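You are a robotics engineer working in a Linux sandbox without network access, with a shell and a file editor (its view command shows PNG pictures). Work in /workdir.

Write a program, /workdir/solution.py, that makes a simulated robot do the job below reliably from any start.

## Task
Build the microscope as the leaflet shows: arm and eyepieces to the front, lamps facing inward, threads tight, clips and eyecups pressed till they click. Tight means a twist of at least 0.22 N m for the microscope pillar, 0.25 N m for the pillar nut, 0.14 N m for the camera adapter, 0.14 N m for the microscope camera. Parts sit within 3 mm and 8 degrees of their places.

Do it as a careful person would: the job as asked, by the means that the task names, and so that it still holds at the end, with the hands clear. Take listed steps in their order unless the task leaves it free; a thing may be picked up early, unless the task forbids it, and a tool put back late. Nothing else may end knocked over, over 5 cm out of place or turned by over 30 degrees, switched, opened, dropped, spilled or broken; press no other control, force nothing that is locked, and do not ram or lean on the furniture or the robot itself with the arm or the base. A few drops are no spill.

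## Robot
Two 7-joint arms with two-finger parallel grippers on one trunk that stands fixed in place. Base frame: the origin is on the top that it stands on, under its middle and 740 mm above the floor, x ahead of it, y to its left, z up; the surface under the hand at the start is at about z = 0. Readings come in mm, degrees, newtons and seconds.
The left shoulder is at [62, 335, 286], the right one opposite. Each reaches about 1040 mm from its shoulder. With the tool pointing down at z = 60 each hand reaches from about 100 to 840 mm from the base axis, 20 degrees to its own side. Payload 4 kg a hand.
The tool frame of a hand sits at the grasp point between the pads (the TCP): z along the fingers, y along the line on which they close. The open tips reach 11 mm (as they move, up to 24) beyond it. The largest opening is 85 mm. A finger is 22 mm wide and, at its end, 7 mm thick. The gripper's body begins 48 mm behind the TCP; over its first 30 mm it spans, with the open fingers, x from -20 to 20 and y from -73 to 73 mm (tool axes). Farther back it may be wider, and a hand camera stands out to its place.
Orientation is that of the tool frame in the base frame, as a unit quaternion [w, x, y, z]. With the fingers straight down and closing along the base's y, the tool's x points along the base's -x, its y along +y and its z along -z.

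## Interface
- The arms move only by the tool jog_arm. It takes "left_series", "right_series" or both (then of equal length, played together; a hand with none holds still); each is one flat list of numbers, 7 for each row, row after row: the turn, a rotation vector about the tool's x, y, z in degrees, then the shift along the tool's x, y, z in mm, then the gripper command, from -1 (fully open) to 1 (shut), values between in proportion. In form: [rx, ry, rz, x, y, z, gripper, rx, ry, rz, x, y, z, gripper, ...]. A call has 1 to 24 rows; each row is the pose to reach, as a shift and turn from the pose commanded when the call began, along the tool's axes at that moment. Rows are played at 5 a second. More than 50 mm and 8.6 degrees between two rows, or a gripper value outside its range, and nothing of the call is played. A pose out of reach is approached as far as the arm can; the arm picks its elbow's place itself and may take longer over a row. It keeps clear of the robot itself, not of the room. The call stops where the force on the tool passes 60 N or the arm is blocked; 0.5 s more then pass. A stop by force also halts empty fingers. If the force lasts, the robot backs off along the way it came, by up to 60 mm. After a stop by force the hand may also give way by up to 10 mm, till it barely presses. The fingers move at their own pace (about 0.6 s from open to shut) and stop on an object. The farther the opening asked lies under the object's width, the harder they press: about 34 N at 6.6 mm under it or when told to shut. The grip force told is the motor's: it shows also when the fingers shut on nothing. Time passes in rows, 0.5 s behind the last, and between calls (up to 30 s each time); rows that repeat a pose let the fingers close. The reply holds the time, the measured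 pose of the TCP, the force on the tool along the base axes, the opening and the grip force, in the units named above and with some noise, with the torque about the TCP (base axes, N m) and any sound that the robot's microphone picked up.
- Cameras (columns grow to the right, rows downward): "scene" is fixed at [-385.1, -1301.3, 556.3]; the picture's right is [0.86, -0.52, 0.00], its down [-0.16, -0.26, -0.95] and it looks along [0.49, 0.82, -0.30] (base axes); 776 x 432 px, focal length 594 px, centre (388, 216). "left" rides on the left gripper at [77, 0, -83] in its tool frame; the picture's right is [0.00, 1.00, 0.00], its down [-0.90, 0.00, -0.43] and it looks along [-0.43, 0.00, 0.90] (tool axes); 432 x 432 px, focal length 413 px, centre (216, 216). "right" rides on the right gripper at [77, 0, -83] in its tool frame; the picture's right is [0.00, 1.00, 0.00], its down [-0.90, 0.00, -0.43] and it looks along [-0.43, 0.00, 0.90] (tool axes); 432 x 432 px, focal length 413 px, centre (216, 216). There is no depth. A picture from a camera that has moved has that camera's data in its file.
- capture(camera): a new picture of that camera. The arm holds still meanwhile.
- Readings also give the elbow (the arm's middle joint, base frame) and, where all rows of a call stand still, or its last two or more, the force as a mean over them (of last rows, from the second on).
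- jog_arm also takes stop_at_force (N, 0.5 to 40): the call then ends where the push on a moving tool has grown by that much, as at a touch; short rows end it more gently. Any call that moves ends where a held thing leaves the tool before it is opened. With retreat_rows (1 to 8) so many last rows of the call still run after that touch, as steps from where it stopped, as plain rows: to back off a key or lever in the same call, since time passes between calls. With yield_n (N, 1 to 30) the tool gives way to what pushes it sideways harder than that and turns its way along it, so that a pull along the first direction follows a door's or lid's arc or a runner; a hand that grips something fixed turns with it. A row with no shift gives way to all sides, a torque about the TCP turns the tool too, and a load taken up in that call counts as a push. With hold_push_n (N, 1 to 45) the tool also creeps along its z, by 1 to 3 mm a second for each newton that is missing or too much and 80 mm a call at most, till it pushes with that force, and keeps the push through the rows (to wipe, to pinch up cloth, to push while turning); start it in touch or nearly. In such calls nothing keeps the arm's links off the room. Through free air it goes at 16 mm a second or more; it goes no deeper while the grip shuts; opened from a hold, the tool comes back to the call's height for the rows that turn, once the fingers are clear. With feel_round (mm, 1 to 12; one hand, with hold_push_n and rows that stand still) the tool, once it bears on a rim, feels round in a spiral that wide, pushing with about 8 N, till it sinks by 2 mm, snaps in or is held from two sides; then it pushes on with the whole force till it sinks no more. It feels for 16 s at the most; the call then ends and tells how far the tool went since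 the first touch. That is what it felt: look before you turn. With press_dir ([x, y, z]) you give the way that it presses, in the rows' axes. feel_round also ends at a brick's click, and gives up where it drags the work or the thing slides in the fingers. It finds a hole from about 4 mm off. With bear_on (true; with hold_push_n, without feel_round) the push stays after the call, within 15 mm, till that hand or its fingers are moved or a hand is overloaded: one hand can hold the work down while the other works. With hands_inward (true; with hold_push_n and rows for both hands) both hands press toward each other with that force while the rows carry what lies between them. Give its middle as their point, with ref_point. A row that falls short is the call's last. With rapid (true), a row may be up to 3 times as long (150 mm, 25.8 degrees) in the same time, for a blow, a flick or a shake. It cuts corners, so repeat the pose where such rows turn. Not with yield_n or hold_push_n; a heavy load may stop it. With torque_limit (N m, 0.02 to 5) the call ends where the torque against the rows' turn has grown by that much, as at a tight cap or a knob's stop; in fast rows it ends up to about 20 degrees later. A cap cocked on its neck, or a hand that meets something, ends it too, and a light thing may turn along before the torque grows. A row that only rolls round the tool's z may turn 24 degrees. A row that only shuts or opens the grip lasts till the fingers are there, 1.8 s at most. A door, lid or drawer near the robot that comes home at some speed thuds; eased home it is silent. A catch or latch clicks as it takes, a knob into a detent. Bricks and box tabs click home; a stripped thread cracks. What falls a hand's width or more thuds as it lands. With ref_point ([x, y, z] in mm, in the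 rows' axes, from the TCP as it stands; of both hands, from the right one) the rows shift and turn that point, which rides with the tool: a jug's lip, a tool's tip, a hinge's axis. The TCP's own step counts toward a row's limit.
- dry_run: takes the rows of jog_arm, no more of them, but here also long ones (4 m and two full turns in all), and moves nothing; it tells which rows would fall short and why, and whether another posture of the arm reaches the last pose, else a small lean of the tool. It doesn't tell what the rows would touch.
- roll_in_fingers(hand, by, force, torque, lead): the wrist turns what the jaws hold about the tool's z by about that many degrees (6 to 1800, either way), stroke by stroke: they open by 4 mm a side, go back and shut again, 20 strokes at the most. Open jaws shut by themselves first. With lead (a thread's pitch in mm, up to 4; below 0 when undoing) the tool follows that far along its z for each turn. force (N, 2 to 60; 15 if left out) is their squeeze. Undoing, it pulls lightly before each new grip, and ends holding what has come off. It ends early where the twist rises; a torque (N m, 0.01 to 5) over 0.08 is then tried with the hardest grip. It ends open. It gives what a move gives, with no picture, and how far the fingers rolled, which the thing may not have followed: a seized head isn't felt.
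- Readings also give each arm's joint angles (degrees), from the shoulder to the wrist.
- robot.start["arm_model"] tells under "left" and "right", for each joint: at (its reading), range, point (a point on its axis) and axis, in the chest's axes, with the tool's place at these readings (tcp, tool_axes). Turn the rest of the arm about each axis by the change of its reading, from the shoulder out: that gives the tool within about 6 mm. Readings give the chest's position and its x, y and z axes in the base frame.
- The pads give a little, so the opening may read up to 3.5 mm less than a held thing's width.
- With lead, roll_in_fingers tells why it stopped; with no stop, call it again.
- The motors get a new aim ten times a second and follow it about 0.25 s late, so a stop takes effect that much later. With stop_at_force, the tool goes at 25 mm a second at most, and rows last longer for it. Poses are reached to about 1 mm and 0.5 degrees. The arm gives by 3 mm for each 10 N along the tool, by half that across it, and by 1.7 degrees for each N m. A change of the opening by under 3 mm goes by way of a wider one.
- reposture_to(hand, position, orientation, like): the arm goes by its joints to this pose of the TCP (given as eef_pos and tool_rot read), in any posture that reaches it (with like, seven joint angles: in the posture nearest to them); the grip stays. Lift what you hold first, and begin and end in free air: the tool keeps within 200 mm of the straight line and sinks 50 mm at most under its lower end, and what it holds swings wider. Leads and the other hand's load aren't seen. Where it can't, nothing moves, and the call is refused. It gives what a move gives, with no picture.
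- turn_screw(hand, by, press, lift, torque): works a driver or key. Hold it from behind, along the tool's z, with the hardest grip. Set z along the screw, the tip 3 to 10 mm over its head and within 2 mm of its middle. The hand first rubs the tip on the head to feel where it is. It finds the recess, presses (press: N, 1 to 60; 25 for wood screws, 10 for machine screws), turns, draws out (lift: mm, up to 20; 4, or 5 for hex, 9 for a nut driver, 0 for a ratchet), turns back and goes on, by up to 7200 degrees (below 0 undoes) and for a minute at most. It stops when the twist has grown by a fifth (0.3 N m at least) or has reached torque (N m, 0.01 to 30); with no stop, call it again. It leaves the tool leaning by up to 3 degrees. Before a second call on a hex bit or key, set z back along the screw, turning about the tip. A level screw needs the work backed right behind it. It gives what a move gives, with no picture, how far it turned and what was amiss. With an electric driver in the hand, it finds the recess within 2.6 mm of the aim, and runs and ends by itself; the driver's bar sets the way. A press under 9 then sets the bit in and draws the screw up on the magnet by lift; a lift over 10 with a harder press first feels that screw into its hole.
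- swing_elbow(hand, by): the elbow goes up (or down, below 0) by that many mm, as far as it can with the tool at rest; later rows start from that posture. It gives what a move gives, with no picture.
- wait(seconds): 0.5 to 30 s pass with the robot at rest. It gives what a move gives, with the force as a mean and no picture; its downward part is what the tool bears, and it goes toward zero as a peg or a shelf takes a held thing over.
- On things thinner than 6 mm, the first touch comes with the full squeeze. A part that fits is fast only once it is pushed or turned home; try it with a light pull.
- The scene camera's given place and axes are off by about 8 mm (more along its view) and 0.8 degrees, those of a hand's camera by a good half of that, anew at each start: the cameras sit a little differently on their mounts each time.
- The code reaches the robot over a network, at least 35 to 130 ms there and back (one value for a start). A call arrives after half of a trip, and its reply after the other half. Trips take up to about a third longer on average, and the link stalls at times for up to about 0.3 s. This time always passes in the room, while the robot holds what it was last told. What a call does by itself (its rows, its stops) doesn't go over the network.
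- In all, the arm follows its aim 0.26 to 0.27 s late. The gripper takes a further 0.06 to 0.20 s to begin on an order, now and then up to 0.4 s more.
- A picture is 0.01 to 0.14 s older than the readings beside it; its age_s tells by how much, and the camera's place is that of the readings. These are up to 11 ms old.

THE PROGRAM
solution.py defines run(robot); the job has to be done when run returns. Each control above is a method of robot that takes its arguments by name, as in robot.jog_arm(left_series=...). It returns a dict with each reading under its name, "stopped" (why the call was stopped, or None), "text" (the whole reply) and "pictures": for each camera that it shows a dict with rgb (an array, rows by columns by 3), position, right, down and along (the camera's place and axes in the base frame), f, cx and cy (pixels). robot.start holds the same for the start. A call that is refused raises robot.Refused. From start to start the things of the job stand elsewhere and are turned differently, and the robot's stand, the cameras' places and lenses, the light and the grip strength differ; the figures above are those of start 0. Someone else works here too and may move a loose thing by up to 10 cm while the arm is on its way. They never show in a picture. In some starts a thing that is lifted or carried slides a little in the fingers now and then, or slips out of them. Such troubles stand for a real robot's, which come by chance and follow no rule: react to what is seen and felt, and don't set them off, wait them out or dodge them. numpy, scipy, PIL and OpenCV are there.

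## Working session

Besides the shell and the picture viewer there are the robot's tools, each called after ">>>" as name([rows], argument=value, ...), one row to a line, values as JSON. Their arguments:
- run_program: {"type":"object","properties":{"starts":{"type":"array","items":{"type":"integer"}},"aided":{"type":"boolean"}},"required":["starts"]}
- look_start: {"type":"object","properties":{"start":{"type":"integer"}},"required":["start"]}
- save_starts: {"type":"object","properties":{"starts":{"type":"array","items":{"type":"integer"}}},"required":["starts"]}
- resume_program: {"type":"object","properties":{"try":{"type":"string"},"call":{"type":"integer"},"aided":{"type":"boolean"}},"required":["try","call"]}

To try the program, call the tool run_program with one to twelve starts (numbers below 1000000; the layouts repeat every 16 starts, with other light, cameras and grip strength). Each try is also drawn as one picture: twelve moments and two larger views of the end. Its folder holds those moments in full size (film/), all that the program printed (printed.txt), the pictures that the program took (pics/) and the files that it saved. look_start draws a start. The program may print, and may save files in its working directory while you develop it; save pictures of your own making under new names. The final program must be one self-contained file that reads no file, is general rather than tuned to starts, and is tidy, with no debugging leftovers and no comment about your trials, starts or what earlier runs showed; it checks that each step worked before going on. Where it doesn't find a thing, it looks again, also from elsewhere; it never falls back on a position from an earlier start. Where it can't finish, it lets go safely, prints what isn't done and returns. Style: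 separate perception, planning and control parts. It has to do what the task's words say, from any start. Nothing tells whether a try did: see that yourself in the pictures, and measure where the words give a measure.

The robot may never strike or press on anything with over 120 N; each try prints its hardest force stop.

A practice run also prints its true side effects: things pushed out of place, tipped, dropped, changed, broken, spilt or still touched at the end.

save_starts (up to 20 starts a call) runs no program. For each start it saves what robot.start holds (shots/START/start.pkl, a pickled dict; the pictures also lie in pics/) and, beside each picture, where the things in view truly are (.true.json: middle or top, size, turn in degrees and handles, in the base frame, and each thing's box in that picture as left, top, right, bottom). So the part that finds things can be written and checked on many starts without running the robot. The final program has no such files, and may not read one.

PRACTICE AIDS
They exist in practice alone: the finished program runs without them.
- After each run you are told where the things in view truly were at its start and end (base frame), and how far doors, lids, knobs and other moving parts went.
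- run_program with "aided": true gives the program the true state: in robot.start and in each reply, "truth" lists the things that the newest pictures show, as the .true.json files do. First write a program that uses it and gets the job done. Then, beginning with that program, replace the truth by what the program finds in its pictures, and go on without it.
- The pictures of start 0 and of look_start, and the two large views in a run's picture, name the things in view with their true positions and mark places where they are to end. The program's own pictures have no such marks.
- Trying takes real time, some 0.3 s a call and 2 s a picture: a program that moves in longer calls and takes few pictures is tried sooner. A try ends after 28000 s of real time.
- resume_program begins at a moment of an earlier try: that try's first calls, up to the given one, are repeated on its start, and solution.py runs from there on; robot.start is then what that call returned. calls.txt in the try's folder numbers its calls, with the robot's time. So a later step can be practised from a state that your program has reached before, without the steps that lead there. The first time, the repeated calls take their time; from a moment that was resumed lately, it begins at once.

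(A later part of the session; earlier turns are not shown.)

```bash
cd /workdir; cat src/36_finding.py
```

```text
@dataclass(eq=False)
class Part(Body):
    kind: str
    quality: float = 0.0

    @property
    def lean(self):
        return angle_between(self.pose[:3, 2], UP)

    @property
    def plumb(self):
        """Whether it stands square on what bears it, so that its height and its lean are known."""
        return self.lean < 0.5


def usual_pose(kind):
    """How a part stands when it is laid out: in its rack or on the desk."""
    return {'disc': shift(z=12), 'clip': shift(z=6.3), 'lamp': shift(z=3.3) @ turn('y', 3)}.get(kind, np.eye(4))


@lru_cache(maxsize=None)
def resting_poses(kind):
    """The ways in which a part may lie on a flat surface."""
    mesh, poses = MESHES[kind], []
    sideways = [(1, 0, 0)] if SYMMETRY[kind] < 360 else [(0, 1, 0), (0, -1, 0), (1, 0, 0), (-1, 0, 0)]
    for down in [(0, 0, -1), *sideways, (0, 0, 1)]:
        pose = mesh.toppled(np.array(down, float))
        if all(angle_between(pose[2, :3], known[2, :3]) > 20 for known in poses):
            poses.append(shift(-pose[0, 3], -pose[1, 3]) @ pose)
    return poses[:{'base': 1, 'sleeve': 2, 'collar': 2, 'lamp': 3}.get(kind)]


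class Volume:
    """What some views show at each point of a grid over the desk: the mean likeness to each material,
    and in the last plane whether any of them sees through that point to the desk or to a known thing."""

    CELL, LAYER, LAYERS = 3.0, 5.0, 58

    def __init__(self, views, low, high, known):
        self.low = np.array(low, float)
        self.shape = tuple(np.ceil((high - self.low)[::-1] / self.CELL).astype(int))
        self.planes = np.zeros((self.LAYERS, WOOD + 1, *self.shape), np.uint8)
        self.seen = np.zeros((self.LAYERS, *self.shape), bool)
        images = []
        for view in views:
            clear, heights = view.background(known)
            images.append((np.dstack([view.likeness[..., :WOOD], np.full_like(clear, 255), clear]), heights))
        for layer, planes in enumerate(self.planes):
            z = layer * self.LAYER
            total, clear = np.zeros((*self.shape, WOOD + 1), np.uint16), planes[-1]
            for view, (image, heights) in zip(views, images):
                window, values = self.slice_of(view, cv2.copyTo(image, (heights < z + 4).astype(np.uint8)), z)
                if values is not None:
                    total[window] += values[..., :-1]
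                    clear[window] = np.maximum(clear[window], values[..., -1])
            self.seen[layer] = total[..., -1] > 200
            planes[:WOOD] = (total[..., :-1] * (255 / np.maximum(total[..., -1:], 330, dtype=np.float32))).transpose(2, 0, 1)

    def slice_of(self, view, image, z):
        """The window of the grid that a view covers at a height, and what its image holds there."""
        corners = view.on_plane([[0, 0], [0, 1], [1, 0], [1, 1]] * view.size, z)[:, :2]
        cells = np.clip((corners - self.low) / self.CELL, 0, self.shape[::-1]).astype(int)
        (left, top), (right, bottom) = cells.min(0), cells.max(0)
        if left == right or top == bottom or view.eye[2] < z + 40:
            return None, None
        origin = np.r_[self.low + self.CELL * np.array([left, top]), z]
        lens = np.array([[view.focal, 0, view.centre[0]], [0, view.focal, view.centre[1]], [0, 0, 1]])
        warp = lens @ view.pose[:3, :3].T @ np.c_[self.CELL * np.eye(3)[:, :2], origin - view.eye]
        values = cv2.warpPerspective(image, warp, (int(right - left), int(bottom - top)),
                                     flags=cv2.INTER_LINEAR | cv2.WARP_INVERSE_MAP)
        return np.s_[top:bottom, left:right], values

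    def places(self, mask):
        return self.low + self.CELL * np.argwhere(mask)[:, ::-1]

    def footprints(self, bodies, margin=0):
        """The cells under some bodies."""
        mask = np.zeros(self.shape, np.uint8)
        for body in bodies:
            cells = np.rint((body.cloud[:, :2] - self.low) / self.CELL).astype(np.int32)
            cv2.fillConvexPoly(mask, cv2.convexHull(cells), 1)
        return cv2.distanceTransform(1 - mask, cv2.DIST_L2, 3) <= margin / self.CELL

    def mean_over(self, points, channel=-1):
        """For each place of the grid, the mean of a plane at points that lie so far from it."""
        cells = np.rint(points / [self.CELL, self.CELL, self.LAYER]).astype(int)
        rows, columns = self.shape
        total = np.zeros(self.shape, np.uint16)
        for u, v, layer in cells:
            if abs(u) < columns and abs(v) < rows and layer < self.LAYERS:
                total[max(-v, 0):rows - max(v, 0), max(-u, 0):columns - max(u, 0)] += \
                    self.planes[layer, channel, max(v, 0):rows - max(-v, 0), max(u, 0):columns - max(-u, 0)]
        return total * np.float32(1 / 255 / len(points))

    def candidates(self, kind, rest, allowed, count=15):
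        """The likeliest poses on the allowed cells, with their scores, of a part that lies as in the given pose."""
        patches, shell, core = probes(MESHES[kind], rest)
        strictness = np.clip(120 / (np.ptp(shell[:, 2]) + 5), 1, 6)     # a tall part hides what is round it
        period = SYMMETRY[kind] if rest[2, 2] ** 2 > 0.999 else 360
        yaws = np.linspace(0, period, int(np.radians(period) * np.abs(shell[:, :2]).max() / 7) + 1, endpoint=False)
        best, best_yaw = np.zeros((2, 2, *self.shape), np.float32)
        for yaw in yaws:
            turned, half = turn('z', yaw), int(yaw // 180)
            score = self.mean_over(apply(turned, shell)) ** strictness * (1 - 0.8 * self.mean_over(apply(turned, core)))
            for material, points in patches:
                score *= self.mean_over(apply(turned, points), material) ** (1 / len(patches))
            best_yaw[half, score > best[half]] = yaw
            best[half] = np.maximum(best[half], score * allowed)
        found = []
        while len(found) < count and best.max() > 0.03:
            half, v, u = peak = np.unravel_index(best.argmax(), best.shape)
            found.append((best[peak], shift(*self.low + self.CELL * np.array([u, v])) @ turn('z', best_yaw[peak]) @ rest))
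            cv2.circle(best[half], (int(u), int(v)), 5, 0, -1)
        return found

    def clutter(self, known):
        """Points on the things that aren't known, as high as they may be, and all places that they cover."""
        solid = np.logical_and.accumulate((self.planes[:, -1] < 128) | ~self.seen)
        covered = solid[0] & self.seen[0] & ~self.footprints(known, 12)
        bulky = cv2.morphologyEx(covered.astype(np.uint8), cv2.MORPH_OPEN, np.ones((4, 4), np.uint8))
        heights = cv2.dilate((solid.sum(0) * bulky).astype(np.uint8), np.ones((2, 2), np.uint8)) * self.LAYER
        lowest = cv2.erode(heights, np.ones((7, 7), np.uint8))
        sparse = np.zeros(self.shape, bool)
        sparse[::3, ::3] = True
        layers = [np.insert(self.places(sparse & (heights >= z) & (lowest < z + 10)), 2, z, axis=1)
                  for z in np.arange(10, self.LAYERS * self.LAYER + 1, 10)]
        return np.vstack(layers), self.places(covered | ~self.seen[0])


def probes(mesh, pose):
    """Patches of points on the top of a solid with their materials, points in the air round it, and points in it."""
    points, faces = mesh.scatter(2000)
    points, normals = apply(pose, points), mesh.normals[faces] @ pose[:3, :3].T
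    materials, plan = mesh.materials[faces], cKDTree(points[:, :2])
    cover = np.array([points[close, 2].max() for close in plan.query_ball_point(points[:, :2], 2)])
    order = np.argsort(-points[:, 2])
    highest = order[np.unique(np.floor(points[order, :2] / 2), axis=0, return_index=True)[1]]
    top = np.isin(np.arange(len(points)), highest) & (normals[:, 2] > -0.1) & (cover < points[:, 2] + 4)
    upper = points[:, 2] > points[top, 2].max() - 25
    patches = [(material, points[top & (materials == material) & (upper == high)])
               for material in set(materials) for high in (True, False)]
    patches = [(material, thinned(patch, 30)) for material, patch in patches if len(patch) > 0.08 * top.sum()]
    free = np.all([plan.query((points + distance * normals)[:, :2])[0] > 3.5 for distance in (5.5, 25)], axis=0)
    shell = points + 5.5 * normals
    return patches, thinned(shell[free & (shell[:, 2] > points[:, 2].min())], 70), thinned(points[top] - 2 * UP, 30)


def thinned(items, count):
    return items[np.random.default_rng(0).permutation(len(items))[:count]]


def pixel_index(pixels):
    return tuple(np.rint(pixels).astype(int).T[::-1])


def near(bodies, body, distance=200):
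    """The other bodies within a distance of one."""
    return [other for other in bodies if other is not body
            and np.linalg.norm(other.middle[:2] - body.middle[:2]) < distance + other.mesh.radius]


def colour_match(body, views, known):
    """The share of a body's surface that has the right colour in the views."""
    points, faces = body.mesh.scatter(400)
    points, normals = apply(body.pose, points), body.mesh.normals[faces] @ body.pose[:3, :3].T
    right, total = 0.0, 1e-6
    for view in views:
        pixels, _ = view.project(points)
        weights = (unit(view.eye - points) * normals).sum(1) * view.inside(pixels)
        shown = np.flatnonzero(weights > 0.2)
        shown = shown[~view.hidden(points[shown], [body, *near(known, body), *view.own_parts])]
        materials = body.mesh.materials[faces[shown]]
        likeness = view.likeness[pixel_index(pixels[shown])] / 255
        match = likeness[np.arange(len(shown)), materials]
        mirrored = np.where(materials == CHROME, likeness[:, WOOD] * (normals[shown, 2] < 0.6), 0)
        right += weights[shown] @ np.maximum(match, mirrored)
        total += weights[shown].sum()
    return right / total


def contour_match(body, views, known):
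    """The share of a body's contour that lies on edges of the views, and the share with the background beside it."""
    sums = np.full(3, 1e-6)
    for view in views:
        outline = Outline(body, view, near(known, body), 3)
        if len(outline.index):
            beside = outline.pixels + 3.5 * outline.normals
            behind = view.eye + view.rays(beside) * (outline.depths + 2 * body.mesh.radius)[:, None]
            weights = outline.weights * outline.rim * ~view.hidden(behind, [body, *view.own_parts])
            fitness = outline.nearest(np.zeros(len(weights)), 1.2)[1]
            sums += weights.sum(), weights @ fitness, weights @ view.background(known)[0][pixel_index(beside)] / 255
    return sums[1:] / max(sums[0], 40)


def views_of(body, views, known=(), count=4):
    """The views that show a body best."""
    top = np.r_[body.middle[:2], body.cloud[:, 2].max()]

    def shows(view):
        pixel, depth = view.project(body.middle)
        return depth > 60 and view.inside(pixel, 8) and not view.hidden(top[None], view.own_parts + near(known, body))[0]

    def distance(view):
        pixel, depth = view.project(body.middle)
        return depth * (1 + (np.abs(pixel - view.centre).max() / view.centre[0]) ** 4)

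    return sorted(filter(shows, views), key=distance)[:count]


def examine(kind, pose, views, known, freedom=1.0):
    """Fits a part near a pose and judges how well it explains the views.
    The freedom tells how far its height and its lean may still be off."""
    part = Part(MESHES[kind], pose, kind)
    views, others = views_of(part, views, known), near(known, part)
    turning = 250 / part.mesh.radius if SYMMETRY[kind] or 5 < part.lean < 175 else 0
    freedom *= not part.plumb
    if kind == 'lamp' and part.lean < 10:
        others.append(Body(SOCKET, level_pose(pose)))
    for _ in range(2 if views else 0):
        fit = fit_pose(part, views, [2.5, 2.5, 1.5 * freedom, 2.5 * freedom, 2.5 * freedom, turning], others)
        moved, part.pose = gap(part.pose, fit.pose), fit.pose
        edged, free = contour_match(part, views, known)
        part.quality = np.sqrt(fit.support * edged * free * colour_match(part, views, known))
        part.quality *= 1 - min(3 * sunk_share(part, others), 0.6)
        if part.quality < 0.2 or (moved[0] < 3 and moved[1] < turning + 1):
            break
    part.pose = shift(z=max(-part.cloud[:, 2].min(), 0)) @ part.pose
    return part


def sunk_share(part, others):
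    """The share of a part that would be in the desk or in other things."""
    points = thinned(part.cloud, 300)
    sunk = points[:, 2] < -2.5
    for other in near(others, part, part.mesh.radius):
        sunk |= other.mesh.depths(apply(inverse(other.pose), points)) > 2.5
    return sunk.mean()


def overlap(part, other):
    """Whether two parts claim much of the same room."""
    small, large = sorted((part.cloud, other.cloud), key=len)
    return (cKDTree(large).query(small, distance_upper_bound=3)[0] < 3).mean() > 0.4


def find_racks(parts, views):
    """The racks, found from the parts that stand in them."""
    lamps, discs, clips = ([part.pose for part in parts if part.kind == kind and part.lean < 8 and part.pose[2, 3] > least]
                           for kind, least in (('lamp', 1.5), ('disc', 8), ('clip', 5)))
    guesses = [[Body(LAMP_RACK, level_pose(lamp) @ shift(y=-y)) for lamp in lamps for y in SOCKETS],
               [Body(DISC_RACK, shift(*disc[:2, 3]) @ turn('z', heading(clip[:2, 3] - disc[:2, 3]) - heading(post)))
                for disc in discs for clip in clips for post in POSTS
                if abs(np.linalg.norm(clip[:2, 3] - disc[:2, 3]) - np.hypot(*post)) < 5]]
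    racks = []
    for bodies in filter(None, guesses):
        fits = [fit_pose(body, views_of(body, views), [1, 1, 0, 0, 0, 1.5], near(parts, body), body.pose) for body in bodies]
        racks.append(Body(bodies[0].mesh, max(fits, key=lambda fit: fit.support).pose))
    return racks


class Desk:
    """What is known of the desk: the parts, loose or built, the things that stay, and the clutter."""

    LOW, HIGH = np.array([-60, -1050]), np.array([760, 500])
    SURE, LIKELY, POSSIBLE = 0.58, 0.48, 0.36       # how well a part must explain the views

    def __init__(self, shoulders):
        self.fixtures = [Body(MAST, np.eye(4)), *(Body(PEDESTAL, shift(*shoulder[:2])) for shoulder in shoulders)]
        self.racks, self.parts, self.built = [], [], {}
        self.held = None
        self.lost, self.mistakes, self.base_in_doubt = [], [], False
        self.clutter, self.covered = np.zeros((0, 3)), np.zeros((0, 2))

    def things(self, without=()):
        return [body for body in self.fixtures + self.racks + self.parts if body not in (*without, self.held)]

    def loose(self):
        return [part for part in self.parts if part not in self.built.values() and part is not self.held]

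    def missing(self):
        wanted = Counter(['base', *(step.kind for step in STEPS)])
        return wanted - Counter(part.kind for part in self.parts)

    def take_stock(self, views):
        """Finds the parts, their racks and the clutter in views of the whole desk."""
        for least, tries in ((self.SURE, 8), (self.LIKELY, 30)):
            self.search(views, self.LOW, self.HIGH, least, tries)
        self.racks = find_racks(self.parts, views)
        for part in self.loose():
            places = self.rack_places(part.kind)
            if places and min(gap(part.pose, place)[0] for place in places) > 6:
                self.parts.remove(part)
        self.search(views, self.LOW, self.HIGH, self.POSSIBLE, 50, fallen=True)
        clutter, self.covered = Volume(views, self.LOW, self.HIGH, self.things()).clutter(self.things())
        self.clutter = clutter[clutter[:, 0] > 110]

    def search_near(self, views, place, reach):
        """Looks for the missing parts round a place."""
        low, high = np.maximum(place[:2] - reach, self.LOW), np.minimum(place[:2] + reach, self.HIGH)
        self.search(views, low, high, self.SURE + 0.05, 6)
        self.search(views, low, high, self.LIKELY if len(views) < 3 else self.POSSIBLE, 30, fallen=True)

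    def search(self, views, low, high, least, tries, fallen=False):
        """Adds the missing parts that show between two corners of the desk."""
        missing, known = self.missing(), self.things()
        if not missing:
            return
        volume, pool = Volume(views, low, high, known), []
        for kind, count in missing.items():
            good = []
            for pose in self.rack_places(kind) + self.guesses(volume, kind, fallen)[:tries]:
                pool.append(examine(kind, pose, views, known))
                if pool[-1].quality > 0.62 and not any(overlap(pool[-1], part) for part in good):
                    good.append(pool[-1])
                if len(good) == count and not fallen:
                    break
        for part in sorted(pool, key=lambda part: -part.quality * part.mesh.radius ** 0.1 * (1 if part.lean < 135 else 0.8)):
            rivals = near(self.loose() + [wrong for wrong in self.mistakes if wrong.kind == part.kind], part, 100)
            if (part.quality > least + 0.12 * (part.kind == 'clip') and self.missing()[part.kind]
                    and not any(overlap(part, other) for other in rivals)):
                self.parts.append(part)
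                if part.kind == 'base':
                    self.built['base'] = part

    def racks_of(self, kind):
        return [rack for rack in self.racks if rack.mesh is {'lamp': LAMP_RACK, 'clip': DISC_RACK}.get(kind)]

    def rack_places(self, kind):
        """The poses that a part may have in its rack."""
        places = [shift(y=y) for y in SOCKETS] if kind == 'lamp' else \
            [shift(*post) @ turn('z', yaw) for post in POSTS for yaw in range(0, 360, 20)]
        return [rack.pose @ place @ usual_pose(kind) for rack in self.racks_of(kind) for place in places]

    def guesses(self, volume, kind, fallen):
        """Poses at which a part may be, the likeliest first."""
        base, racks = [self.built['base']] if 'base' in self.built else [], self.racks_of(kind)
        on_base = volume.footprints(base)
        free = ~volume.footprints([part for part in self.things() if isinstance(part, Part) and part not in base
                                   and part.cloud[:, 2].min() < 60 and part.kind != 'disc'] + self.fixtures[1:])
        options = [] if racks else [(usual_pose(kind), free & ~on_base, 1)]
        if fallen:
            regions = (0, ~on_base, 1), (20, on_base, 1), (0, volume.footprints(racks, 45) & ~on_base, 3)
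            options += [(shift(z=z) @ pose, free & cells, weight) for pose in resting_poses(kind)
                        for z, cells, weight in regions if cells.any()]
        found = []
        for rest, allowed, weight in options:
            for score, pose in volume.candidates(kind, rest, allowed, 15 if fallen else 30):
                centre = apply(pose, MESHES[kind].mass_centre)
                raised = fallen and any(over(rack, centre) for rack in self.racks) and not np.allclose(rest, usual_pose(kind))
                found.append((score * weight, shift(z=3 if raised else 0) @ pose))
        return [pose for _, pose in sorted(found, key=lambda entry: -entry[0])]

    def review(self, views, wanted=None):
        """Checks the loose parts that the views show well, and forgets those that aren't there any more."""
        for part in self.loose():
            known = self.things([part])
            showing = [view for view in views_of(part, views, known)
                       if part is wanted or shown_share(part, view, known) > 0.8]
            if showing:
                seen = examine(part.kind, part.pose, showing, known, freedom=0.4)
                if seen.quality < (0.33 if part is wanted else 0.2):
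                    self.forget(part)
                elif part is wanted or gap(seen.pose, part.pose)[0] > 3 and seen.quality > self.LIKELY:
                    part.pose, part.quality = seen.pose, seen.quality

    def forget(self, part):
        self.parts.remove(part)
        self.lost.append(part.middle)

    def move_built(self, name, pose):
        """Notes a new pose of a built part, and of all that is built on it."""
        change = pose @ inverse(self.built[name].pose)
        moved = {name}
        for step in STEPS:
            if step.onto in moved and step.name in self.built:
                moved.add(step.name)
        for other in moved:
            self.built[other].pose = change @ self.built[other].pose

    def free_places(self, radius):
        """Places with nothing but the bare desk within a radius."""
        taken = cKDTree(np.vstack([self.covered, *(body.cloud[:, :2] for body in self.things())]))
        grid = np.mgrid[90:600:30, -800:400:30].reshape(2, -1).T.astype(float)
        return grid[taken.query(grid)[0] > radius]

    def places_near(self, wish, radius, keep_off):
        """Free places for a thing with a radius, well apart and away from some points, first those near a wish."""
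        places = []
        for margin, count in ((55, 5), (25, 9)):
            for place in sorted(self.free_places(radius + margin), key=lambda place: np.linalg.norm(place - wish[:2])):
                if (len(places) < count and all(np.linalg.norm(place - other) > 80 for other in places)
                        and all(np.linalg.norm(place - point[:2]) > radius + 110 for point in keep_off)):
                    places.append(place)
        return places

    def back_wall(self):
        """Points that bound the room behind the parts, which the cameras don't look at."""
        x = max([625, *(part.middle[0] for part in self.parts if part is not self.held)]) + 75
        return np.mgrid[x:x + 1, -1100:800:30, 0:720:30].reshape(3, -1).T


def over(body, point):
    local = apply(inverse(body.pose), point)
    return (local[:2] > body.mesh.low[:2]).all() and (local[:2] < body.mesh.high[:2]).all()


def shown_share(body, view, known):
    """The share of a body that is in a view and not behind other things."""
    points = thinned(body.cloud, 60)
    return (view.inside(view.project(points)[0], 6) & ~view.hidden(points, view.own_parts + near(known, body))).mean()
```

```bash
cd /workdir; cat src/50_planning.py
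```

```text
# ======================================================================
# Planning
# ======================================================================

HANGING = turn('x', 180)


class Linkage:
    """What an arm reaches with its elbow up.  A posture is six numbers: the bearing,
    distance and height of the wrist from the shoulder, the tool's lean (two) and its roll."""

    NEAREST, FARTHEST = 252, 729

    def __init__(self, start, side):
        model = start['arm_model'][side]
        points, axes = np.array(model['point']), np.array(model['axis'])
        self.shoulder = np.r_[points[0, :2], points[1, 2]] + start['chest position']
        self.upper = abs((points[3] - points[1]) @ axes[2])
        self.fore = abs((points[5] - points[3]) @ axes[4])
        self.tool = abs((model['tcp'] - points[5]) @ axes[6])
        self.signs = np.sign(axes[0, 2]) * np.array([1, 0, -1, 0, -1, 0, -1]) + [0, 1, 0, 1, 0, 1, 0]

    def wrist(self, pose):
        return pose[..., :3, 3] - self.tool * pose[..., :3, 2]

    def posture(self, pose):
        x, y, z = self.wrist(pose) - self.shoulder
        bearing = heading((x, y))
        local = turn('z', -bearing) @ pose
        lean = unit(np.array([local[1, 2], -local[0, 2]])) * angle_between(local[:3, 2], -UP)
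        roll = -heading((from_twist(np.r_[0, 0, 0, -lean, 0]) @ local)[:3, 0])
        return np.r_[bearing, np.hypot(x, y), z, lean, roll]

    def pose(self, posture):
        bearing, distance, height, *lean, roll = posture
        return (shift(*self.shoulder) @ turn('z', bearing) @ shift(distance, 0, height)
                @ from_twist([0, 0, 0, *lean, 0]) @ HANGING @ turn('z', roll) @ shift(z=self.tool))

    def within_reach(self, posture):
        """The posture with the wrist drawn in or pushed out as far as it must be."""
        limits = np.sqrt(np.maximum(np.square([self.NEAREST, self.FARTHEST]) - posture[2] ** 2, 0))
        return np.r_[posture[0], np.clip(posture[1], *limits), posture[2:]]

    def joints(self, poses):
        """The joint angles (times the signs, as the arm reads them); NaN where the wrist is out of reach."""
        x, y, z = (self.wrist(poses) - self.shoulder).T
        span = np.sqrt(x * x + y * y + z * z)
        span = np.where((self.NEAREST - 3 < span) & (span < self.FARTHEST + 3), span, np.nan)
        elbow = np.arccos((span ** 2 - self.upper ** 2 - self.fore ** 2) / (2 * self.upper * self.fore))
        lift = np.arccos(z / span) - np.arctan2(self.fore * np.sin(elbow), self.upper + self.fore * np.cos(elbow))
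        bearing = np.arctan2(y, x)
        xs, ys, zs = poses[..., 0, :3].T, poses[..., 1, :3].T, poses[..., 2, :3].T
        outward, across = xs * np.cos(bearing) + ys * np.sin(bearing), ys * np.cos(bearing) - xs * np.sin(bearing)
        cos, sin = np.cos(lift + elbow), np.sin(lift + elbow)
        under, along = outward * cos - zs * sin, outward * sin + zs * cos
        twist, bend = np.arctan2(across[2], under[2]), np.arccos(np.clip(along[2], -1, 1))
        roll, flip = np.arctan2(-along[1], along[0]), np.abs(twist) > np.radians(110)
        angles = [bearing, lift, 0 * lift, elbow, twist + np.pi * flip, np.where(flip, -bend, bend), roll + np.pi * flip]
        return wrap(np.degrees(angles))

    def elbow(self, joints):
        return self.shoulder + apply(turn('z', joints[0]) @ turn('y', joints[1]), [0, 0, self.upper])

    def strain(self, poses):
        """How awkward poses are; infinite where the arm doesn't reach them."""
        bearing, _, _, elbow, twist, bend, roll = self.joints(poses)
        reached = (abs(bearing) < 150) & (abs(bend) < 112) & (abs(roll) < 160) & (abs(wrap(twist + roll)) < 165)
        cost = (ramp(elbow, 40, 15) + ramp(elbow, 132, 143) + ramp(abs(roll), 45, 120) + ramp(bend, 25, 0) / 2
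                + ramp(abs(bend), 95, 112) + ramp(abs(twist), 30, 100) + ramp(abs(bearing), 90, 140))
        return np.where(reached, cost, np.inf)


def ramp(value, start, end):
    """A cost that is 0 up to the start, and has grown to 1 at the end."""
    return np.maximum((value - start) / (end - start), 0) ** 2


class Room:
    """The things that a hand must keep clear of, as a cloud of points above the desk.
    With some slack, the hand may brush them by that much."""

    FAR = 30.0

    def __init__(self, clouds, slack=0.0):
        self.points, self.slack = np.vstack(clouds).astype(np.float32), slack
        self.high = self.points[self.points[:, 2] > 170]

    def around(self, pose, radius=330):
        """The part of the room that matters for work at a pose."""
        close = np.linalg.norm(self.points[:, :2] - pose[:2, 3], axis=1) < radius
        return Room([self.points[close], self.high], self.slack)

    def clearance(self, pose, boxes, desk=True):
        """The least distance from some boxes, which ride on a pose, to the things and to the desk."""
        middles, halves = boxes.mean(2), np.ptp(boxes, axis=2) / 2
        local = (self.points - pose[:3, 3].astype(np.float32)) @ pose[:3, :3].astype(np.float32)
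        low, high = boxes[..., 0].min(0) - self.FAR, boxes[..., 1].max(0) + self.FAR
        for axis in (1, 0, 2):
            local = local[(local[:, axis] > low[axis]) & (local[:, axis] < high[axis])]
        result = self.FAR
        if len(local):
            outside = np.abs(local[:, None] - middles) - halves
            distance = np.sqrt(np.square(np.maximum(outside, 0)).sum(2).min()) + min(outside.max(2).min(), 0)
            result = min(result, distance + self.slack)
        if desk:
            result = min(result, (pose[2, 3] + middles @ pose[2, :3] - halves @ np.abs(pose[2, :3])).min())
        return result

    def blocks_sight(self, eye, target):
        """Whether things stand in the line from a camera to a target."""
        way = unit(eye - target)
        along = (self.points - target) @ way
        return ((along > 70) & (np.square(self.points - target).sum(1) - along ** 2 < 15 ** 2)).any()

    def arm_clearance(self, linkage, pose):
        """The least distance from the links between the gripper and the elbow."""
        joints = linkage.joints(pose)
        if np.isnan(joints[1]):
            return -np.inf
        chain = [apply(pose, [0, 0, -220]), linkage.wrist(pose), linkage.elbow(joints)]
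        result = min(chain[0][2], chain[1][2])
        for a, b in zip(chain, chain[1:]):
            share = np.clip((self.high - a) @ (b - a) / ((b - a) @ (b - a)), 0, 1)
            result = np.linalg.norm(self.high - a - share[:, None] * (b - a), axis=1).min(initial=result)
        return result - 55


def arm_cloud(linkage, pose):
    """Points round the links of an arm that holds its tool at a pose."""
    chain = [linkage.shoulder, linkage.elbow(linkage.joints(pose)), linkage.wrist(pose), pose[:3, 3]]
    spine = np.vstack([np.linspace(a, b, 12) for a, b in zip(chain, chain[1:])])
    return (spine[:, None] + 75 * unit(np.array(list(itertools.product((-1, 0, 1), repeat=3)), float))).reshape(-1, 3)


def swept_back(boxes, distance):
    """The room that some boxes take as they come in along their z."""
    boxes = boxes.copy()
    boxes[:, 2, 0] -= distance
    return boxes


def load_box(mesh, pose):
    """The bounds of a held part in the tool frame."""
    points = apply(pose, mesh.cloud)
    return np.c_[points.min(0), points.max(0)][None]


def camera_pose(target, distance, azimuth, slant):
    """A camera that looks down at a target from one side."""
    return shift(*target) @ turn('z', azimuth) @ turn('y', slant) @ shift(z=distance) @ HANGING @ turn('z', 90)


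STAND_OFF = 80.0      # a hand looks at a part from this far back, and comes in from there
TILTS = (0, 15, -15, 25, -25, 35, -35, 45, -45, 55, -55, 70, -70, 90, -90)
SIDES = ('left', 'right')


@dataclass(eq=False)
class Grasp:
    """The fingers on a part, tilted from the axis of a grip; a shallow grasp suits a part that lies on its side.
    The pose is the tool's, in the part's frame."""
    grip: Grip
    azimuth: float
    tilt: float
    shallow: bool = False

    def __post_init__(self):
        grip = self.grip
        sin, cos = np.sin(np.radians(abs(self.tilt))), np.cos(np.radians(self.tilt))
        self.depth = max(22 * cos - 11 * max(1 - abs(self.tilt) / 40, 0), 8)
        if self.shallow:
            self.depth = min(self.depth, grip.width / 2 + grip.room - 2)
        corner, slope = 22 * cos - self.depth, sin / max(cos, 1e-6)
        lowest = grip.floor - max(corner - grip.shoulder, 0) * slope
        start = lowest + max(corner, 0) * slope
        self.length = min(grip.top - start, 38 / max(cos, 1e-6), 22 / max(sin, 1e-6))
        frame = turn(*grip.turned) @ shift(grip.centre) @ turn('z', self.azimuth)
        self.contact = apply(frame, [0, 0, start + self.length / 2])
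        tip = shift(np.sign(self.tilt) * (corner - 11 * cos), 0, lowest + 11 * sin) @ turn('y', self.tilt) @ HANGING
        self.pose = frame @ tip @ shift(z=-fingertip_reach(grip.width))

    def opening(self, gape=10):
        return min(self.grip.width + gape, 85)

    def fits(self, own):
        """Whether the fingers hold the part, and the hand comes in clear of the rest of it."""
        return (self.length > 2.5 and own.clearance(self.pose, hand_boxes(self.grip.width), desk=False) > -1.5
                and own.clearance(self.pose, swept_back(hand_boxes(self.opening()), STAND_OFF), desk=False) > 0.4)


@lru_cache(maxsize=4)
class GraspSet:
    """The grasps that some grips allow on a kind of part.  Those of one family differ by a turn
    after which the part looks the same, so that it may be taken with one and left with another."""

    def __init__(self, kind, grips):
        own, families, drawbacks = Room([MESHES[kind].cloud]), [], []
        for (rank, grip), tilt, shallow in itertools.product(enumerate(grips), TILTS, (False, True)):
            if shallow and (abs(tilt) < 30 or Grasp(grip, 0, tilt).depth == Grasp(grip, 0, tilt, True).depth):
                continue
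            grasps = [Grasp(grip, azimuth, tilt, shallow) for azimuth in grip.azimuths]
            for family in [[grasp] for grasp in grasps] if SYMMETRY[kind] == 360 else [grasps]:
                if family[0].fits(own):
                    families.append(family)
                    drawbacks.append(min(rank, 2) * 0.75 + 2 * ramp(family[0].length, min(grip.top - grip.floor, 10), 2.5))
        self.kind, self.drawbacks = kind, np.array(drawbacks)
        self.grasps = [grasp for family in families for grasp in family]
        self.bounds = np.cumsum([0, *map(len, families)])
        self.poses = np.array([grasp.pose for grasp in self.grasps])
        self.levers = np.array([(MESHES[kind].mass_centre - grasp.contact) / max(grasp.length, 8) for grasp in self.grasps])
        boxes = {grip: hand_boxes(grip.width) for grip in grips}
        boxes = np.array([boxes[grasp.grip] for grasp in self.grasps])
        self.middles, self.halves = boxes.mean(3), np.ptp(boxes, axis=3) / 2

    def heights(self, tools):
        """How high each box of the hand is, for the tool's pose in each grasp."""
        rows = tools[:, None, 2]
        return rows[..., 3] + (self.middles * rows[..., :3] - self.halves * np.abs(rows[..., :3])).sum(2)


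@dataclass(eq=False)
class Station:
    """A part's pose where it is taken or left, the way by which it leaves or comes, the height of
    the surface under it, and the cost of using that place.  A thread is worked along its axis."""
    pose: np.ndarray
    way: np.ndarray
    floor: float = 0.0
    fee: float = 0.0
    threaded: bool = False
    part: Part = None


def station_of(part):
    return Station(part.pose, 40 * UP, min(part.cloud[:, 2].min(), 20), part=part)


@dataclass
class Berth:
    """A hand at a station: its grasp, and how wide the fingers may open there."""
    station: Station
    grasp: Grasp
    opening: float

    @property
    def tool(self):
        return self.station.pose @ self.grasp.pose

    def distance_from(self, body):
        return Room([body.cloud]).clearance(self.tool, swept_back(hand_boxes(self.opening), STAND_OFF), desk=False)


@dataclass
class Transfer:
    """How a hand takes a part and where it leaves it."""
    side: str
    start: Berth
    end: Berth
    cost: float

    @property
    def goal(self):
        return self.end.tool @ inverse(self.start.grasp.pose)


class Site:
    """What each grasp costs at a station, for each hand.  The costs are guessed
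    from the arms' reach, and checked against the things round about on demand."""

    GUESS = 0.7

    def __init__(self, planner, grasps, station, rooms):
        self.planner, self.grasps, self.station, self.rooms = planner, grasps, station, rooms
        self.tools = tools = station.pose @ grasps.poses
        heights = grasps.heights(tools) - station.floor
        lean = np.degrees(np.arccos(np.clip(-tools[:, :3, 2] @ unit(station.way), -1, 1)))
        torque = (np.cross(grasps.levers @ station.pose[:3, :3].T, WEIGHTS[grasps.kind] * UP) * tools[:, :3, 1]).sum(1)
        shared = self.GUESS + lean / 60 + 2 * ramp(np.abs(torque) / (0.27 * planner.strength), 0.2, 0.9)
        usable = (heights[:, :4].min(1) > 0.5) & (heights[:, 4:].min(1) > 2.5) & (lean < (1 if station.threaded else 100))
        self.costs = np.full((len(SIDES), len(tools)), np.inf)
        for costs, side in zip(self.costs, SIDES):
            strains = [planner.linkages[side].strain(poses) for poses in self.stages(tools[usable])]
            costs[usable] = shared[usable] + np.max(strains, axis=0)
        for side, tool, penalty in planner.shunned:
            alike = (tools[:, :3, :3] * tool[:3, :3]).sum((1, 2)) > 2.85
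            self.costs[SIDES.index(side), alike & (np.linalg.norm(tools[:, :3, 3] - tool[:3, 3], axis=1) < 12)] += penalty
        self.openings = np.zeros(self.costs.shape)
        self.table = np.minimum.reduceat(self.costs, grasps.bounds[:-1], axis=1)

    def stages(self, tool):
        return tool, tool @ shift(z=-STAND_OFF), shift(*self.station.way) @ tool

    @cached_property
    def surroundings(self):
        return [self.rooms[side].around(self.station.pose) for side in SIDES]

    def berth(self, hand, family):
        """The best berth of a family, after as many checks as it takes to know it."""
        first, last = self.grasps.bounds[family:family + 2]
        while True:
            best = first + self.costs[hand, first:last].argmin()
            self.table[hand, family] = self.costs[hand, best]
            if self.openings[hand, best] or self.costs[hand, best] == np.inf:
                return Berth(self.station, self.grasps.grasps[best], self.openings[hand, best])
            cost, self.openings[hand, best] = self.check(hand, self.grasps.grasps[best], self.tools[best])
            self.costs[hand, best] += cost - self.GUESS

    def check(self, hand, grasp, tool):
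        """The cost of the tight spots as the hand comes in open and moves the part along its way, and the opening."""
        room, way, shut = self.surroundings[hand], self.station.way, hand_boxes(grasp.grip.width)
        for gape, cost in ((10, 0.0), (6, 1.0), (3.5, 3.0)):
            opened = hand_boxes(grasp.opening(gape))
            tips = room.clearance(tool, np.vstack([swept_back(opened[:4], STAND_OFF), shut[:2]]))
            rest = room.clearance(tool, swept_back(opened[4:], STAND_OFF)) if tips > -3 else -9
            if not -3.5 < min(tips - 0.5, rest - 2.5) <= 0:
                break
        for share in np.linspace(0, 1, int(np.linalg.norm(way) // 30) + 2)[1:]:
            rest = min(rest, room.clearance(shift(*way * share) @ tool, shut[2:])) if rest > 2.5 else 0
        linkage = self.planner.linkages[SIDES[hand]]
        links = min(room.arm_clearance(linkage, pose) for pose in self.stages(tool)) if rest > 2.5 and tips > 0.5 else 0
        cost += 2 * ramp(rest, 16, 2.5) + ramp(tips, 6, 0) / 2 + ramp(links, 60, 10)
        return cost if links > 10 else np.inf, grasp.opening(gape)


def cheapest_chain(sources, stops, targets, drawbacks):
    """The cost and the legs of the best way from a source to a target, by up to three stops, as the
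    sites' tables have it.  A leg holds the site it starts from, the one it ends at, a hand and a family."""
    ends, best = stops + targets, (np.inf, [])
    tables, fees = np.array([site.table.ravel() for site in ends]), np.array([site.station.fee for site in ends])
    leaving, chains = np.array([site.table.ravel() + site.station.fee for site in sources]), [[] for _ in sources]
    for starts in [sources, *[stops] * 3 * bool(stops)]:
        origins = leaving.argmin(0)
        arriving = leaving.min(0) + np.tile(drawbacks, len(SIDES)) + tables
        costs = arriving.min(1) + fees
        chains = [chains[origins[column]] + [(starts[origins[column]], end, *divmod(column, len(drawbacks)))]
                  for end, column in zip(ends, arriving.argmin(1))]
        last = len(stops) + costs[len(stops):].argmin()
        best = min(best, (costs[last], chains[last]), key=lambda entry: entry[0])
        leaving = (costs[:, None] + tables)[:len(stops)]
        if leaving.min(initial=np.inf) + tables[len(stops):].min() >= best[0]:
            break
    return best


class Planner:
    """Chooses grasps, and places to look from."""

    DEAREST = 32.0

    def __init__(self, linkages, mounts):
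        self.linkages, self.mounts = linkages, mounts
        self.strength = 17.0
        self.shunned = []       # a hand, a pose of its tool that has given trouble, and the cost of trying it again

    def transfer(self, kind, source, stops, targets, rooms, held=None):
        """The first transfer on the best way for a part from a source to one of the targets, if need be by
        stops where it is put down and taken anew.  If it is held already, that hand and grasp are given."""
        grasps = GraspSet(kind, GRIPS[kind])
        sources, stops, targets = ([Site(self, grasps, station, rooms) for station in stations]
                                   for stations in ([source], stops, targets))
        if held:
            self.pin(sources[0], *held)
        while targets:
            cost, legs = cheapest_chain(sources, stops, targets, grasps.drawbacks)
            if cost > self.DEAREST:
                break
            visits = [(site, hand, family) for *sites, hand, family in legs for site in sites]
            if all(self.confirms(*visit) for visit in [visits[0], *visits[:0:-1]]):
                start, end, hand, family = legs[0]
                return Transfer(SIDES[hand], start.berth(hand, family), end.berth(hand, family), cost)
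        return None

    @staticmethod
    def confirms(site, hand, family):
        guess = site.table[hand, family]
        site.berth(hand, family)
        return site.table[hand, family] <= guess

    @staticmethod
    def pin(site, side, grasp):
        """Leaves a site no choice but a grasp that a hand has already."""
        hand, index = SIDES.index(side), np.abs(site.grasps.poses - grasp.pose).sum((1, 2)).argmin()
        site.costs[:], site.openings[:] = np.inf, grasp.opening()
        site.costs[hand, index] = 0
        site.table = np.minimum.reduceat(site.costs, site.grasps.bounds[:-1], axis=1)

    def hold(self, station, grip, rooms):
        """The best way to take hold of a part that stays where it is."""
        site = Site(self, GraspSet(station.part.kind, (grip,)), station, rooms)
        while True:
            costs = site.table + site.grasps.drawbacks
            hand, family = np.unravel_index(costs.argmin(), costs.shape)
            if costs.min() > self.DEAREST:
                return None
            if self.confirms(site, hand, family):
                return Transfer(SIDES[hand], site.berth(hand, family), site.berth(hand, family), costs.min())

    def viewpoint(self, side, room, target, distance, slant, roll):
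        """The cost and the tool's pose of a look at a target, as near to a roll of the wrist as may be."""
        linkage = self.linkages[side]
        azimuth = heading(target[:2] - linkage.shoulder[:2]) + roll
        variants = list(itertools.product((0, -20, 20, -45, 45, -70, 70), (1, 0.9, 1.15), (0, -15, 15, -35, 30)))
        cameras = np.array([camera_pose(target, distance * share, azimuth + extra, slant + more) for extra, share, more in variants])
        tools = cameras @ inverse(self.mounts[side])
        costs = linkage.strain(tools) + np.abs(np.array(variants) - [0, 1, 0]) @ [1 / 100, 2, 1 / 20]
        best = np.inf, None
        for cost, camera, tool in sorted(zip(costs, cameras, tools), key=lambda option: option[0]):
            if cost >= min(best[0], 4):
                break
            if min(room.clearance(tool, hand_boxes(85)), room.arm_clearance(linkage, tool)) > 20:
                best = min(best, (cost + 2 * room.blocks_sight(camera[:3, 3], target), tool), key=lambda option: option[0])
        return best


class Router:
    """Finds a way for a hand, as poses, that passes over the things between a start and a goal."""

    def __init__(self, linkage, room, boxes, start, goal):
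        self.linkage, self.room, self.boxes, self.start, self.goal = linkage, room, boxes, start, goal
        self.ends = [(pose[:3, 3], room.clearance(pose, boxes) - 2) for pose in (start, goal)]
        self.margin = None

    def find(self):
        first, last = self.linkage.posture(self.start), self.linkage.posture(self.goal)
        for self.margin in (25, 12, 5):
            way = self.along(first, last)
            for height in np.arange(max(self.start[2, 3], self.goal[2, 3]), 620, 45):
                way = way or self.over(first, last, height)
            if way:
                return [self.start, *way[1:-1], self.goal]
        return None

    def over(self, first, last, height):
        """Up to a height, across at it, if need be with the arm drawn in or stretched, and down."""
        a, up = self.climb(first, height - self.start[2, 3])
        b, down = self.climb(last, height - self.goal[2, 3]) if up else (None, None)
        if down:
            for distance in (None, min(a[1], b[1]), max(a[1], b[1])):
                bends = [np.r_[end[0], distance, end[2:]] for end in (a, b) if distance]
                across = self.along(a, *bends, b)
                if across:
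                    return up + across + down[::-1]
        return None

    def climb(self, posture, rise):
        """The posture reached and the way up to it: straight, or after a step aside where things are close."""
        steps = [(0, 0), (0, 60), (9, 0), (-9, 0), (0, -60), (9, 60), (-9, 60)]
        for step in steps[:1 if self.margin > 20 else None]:
            aside = posture + np.r_[step, min(rise, 30), 0, 0, 0]
            top = posture + np.r_[step, rise, 0, 0, 0]
            way = self.along(posture, aside, top)
            if way:
                return top, way
        return None, None

    def along(self, *postures):
        """The poses on straight lines through some postures, or None if one isn't clear."""
        poses = []
        for a, b in zip(postures, postures[1:]):
            size = np.abs(b - a) * [0.017 * max(a[1], b[1]), 1, 1, 6, 6, 2]
            poses += [self.linkage.pose(self.linkage.within_reach(posture))
                      for posture in np.linspace(a, b, int(np.linalg.norm(size) // 20) + 2)]
        return poses if all(map(self.clear, poses[::4] + poses)) else None

    def clear(self, pose):
        wanted = min(self.margin, *(room + 0.1 * np.linalg.norm(pose[:3, 3] - end) for end, room in self.ends))
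        return self.room.clearance(pose, self.boxes) > wanted and self.room.arm_clearance(self.linkage, pose) > min(wanted, 10)
```

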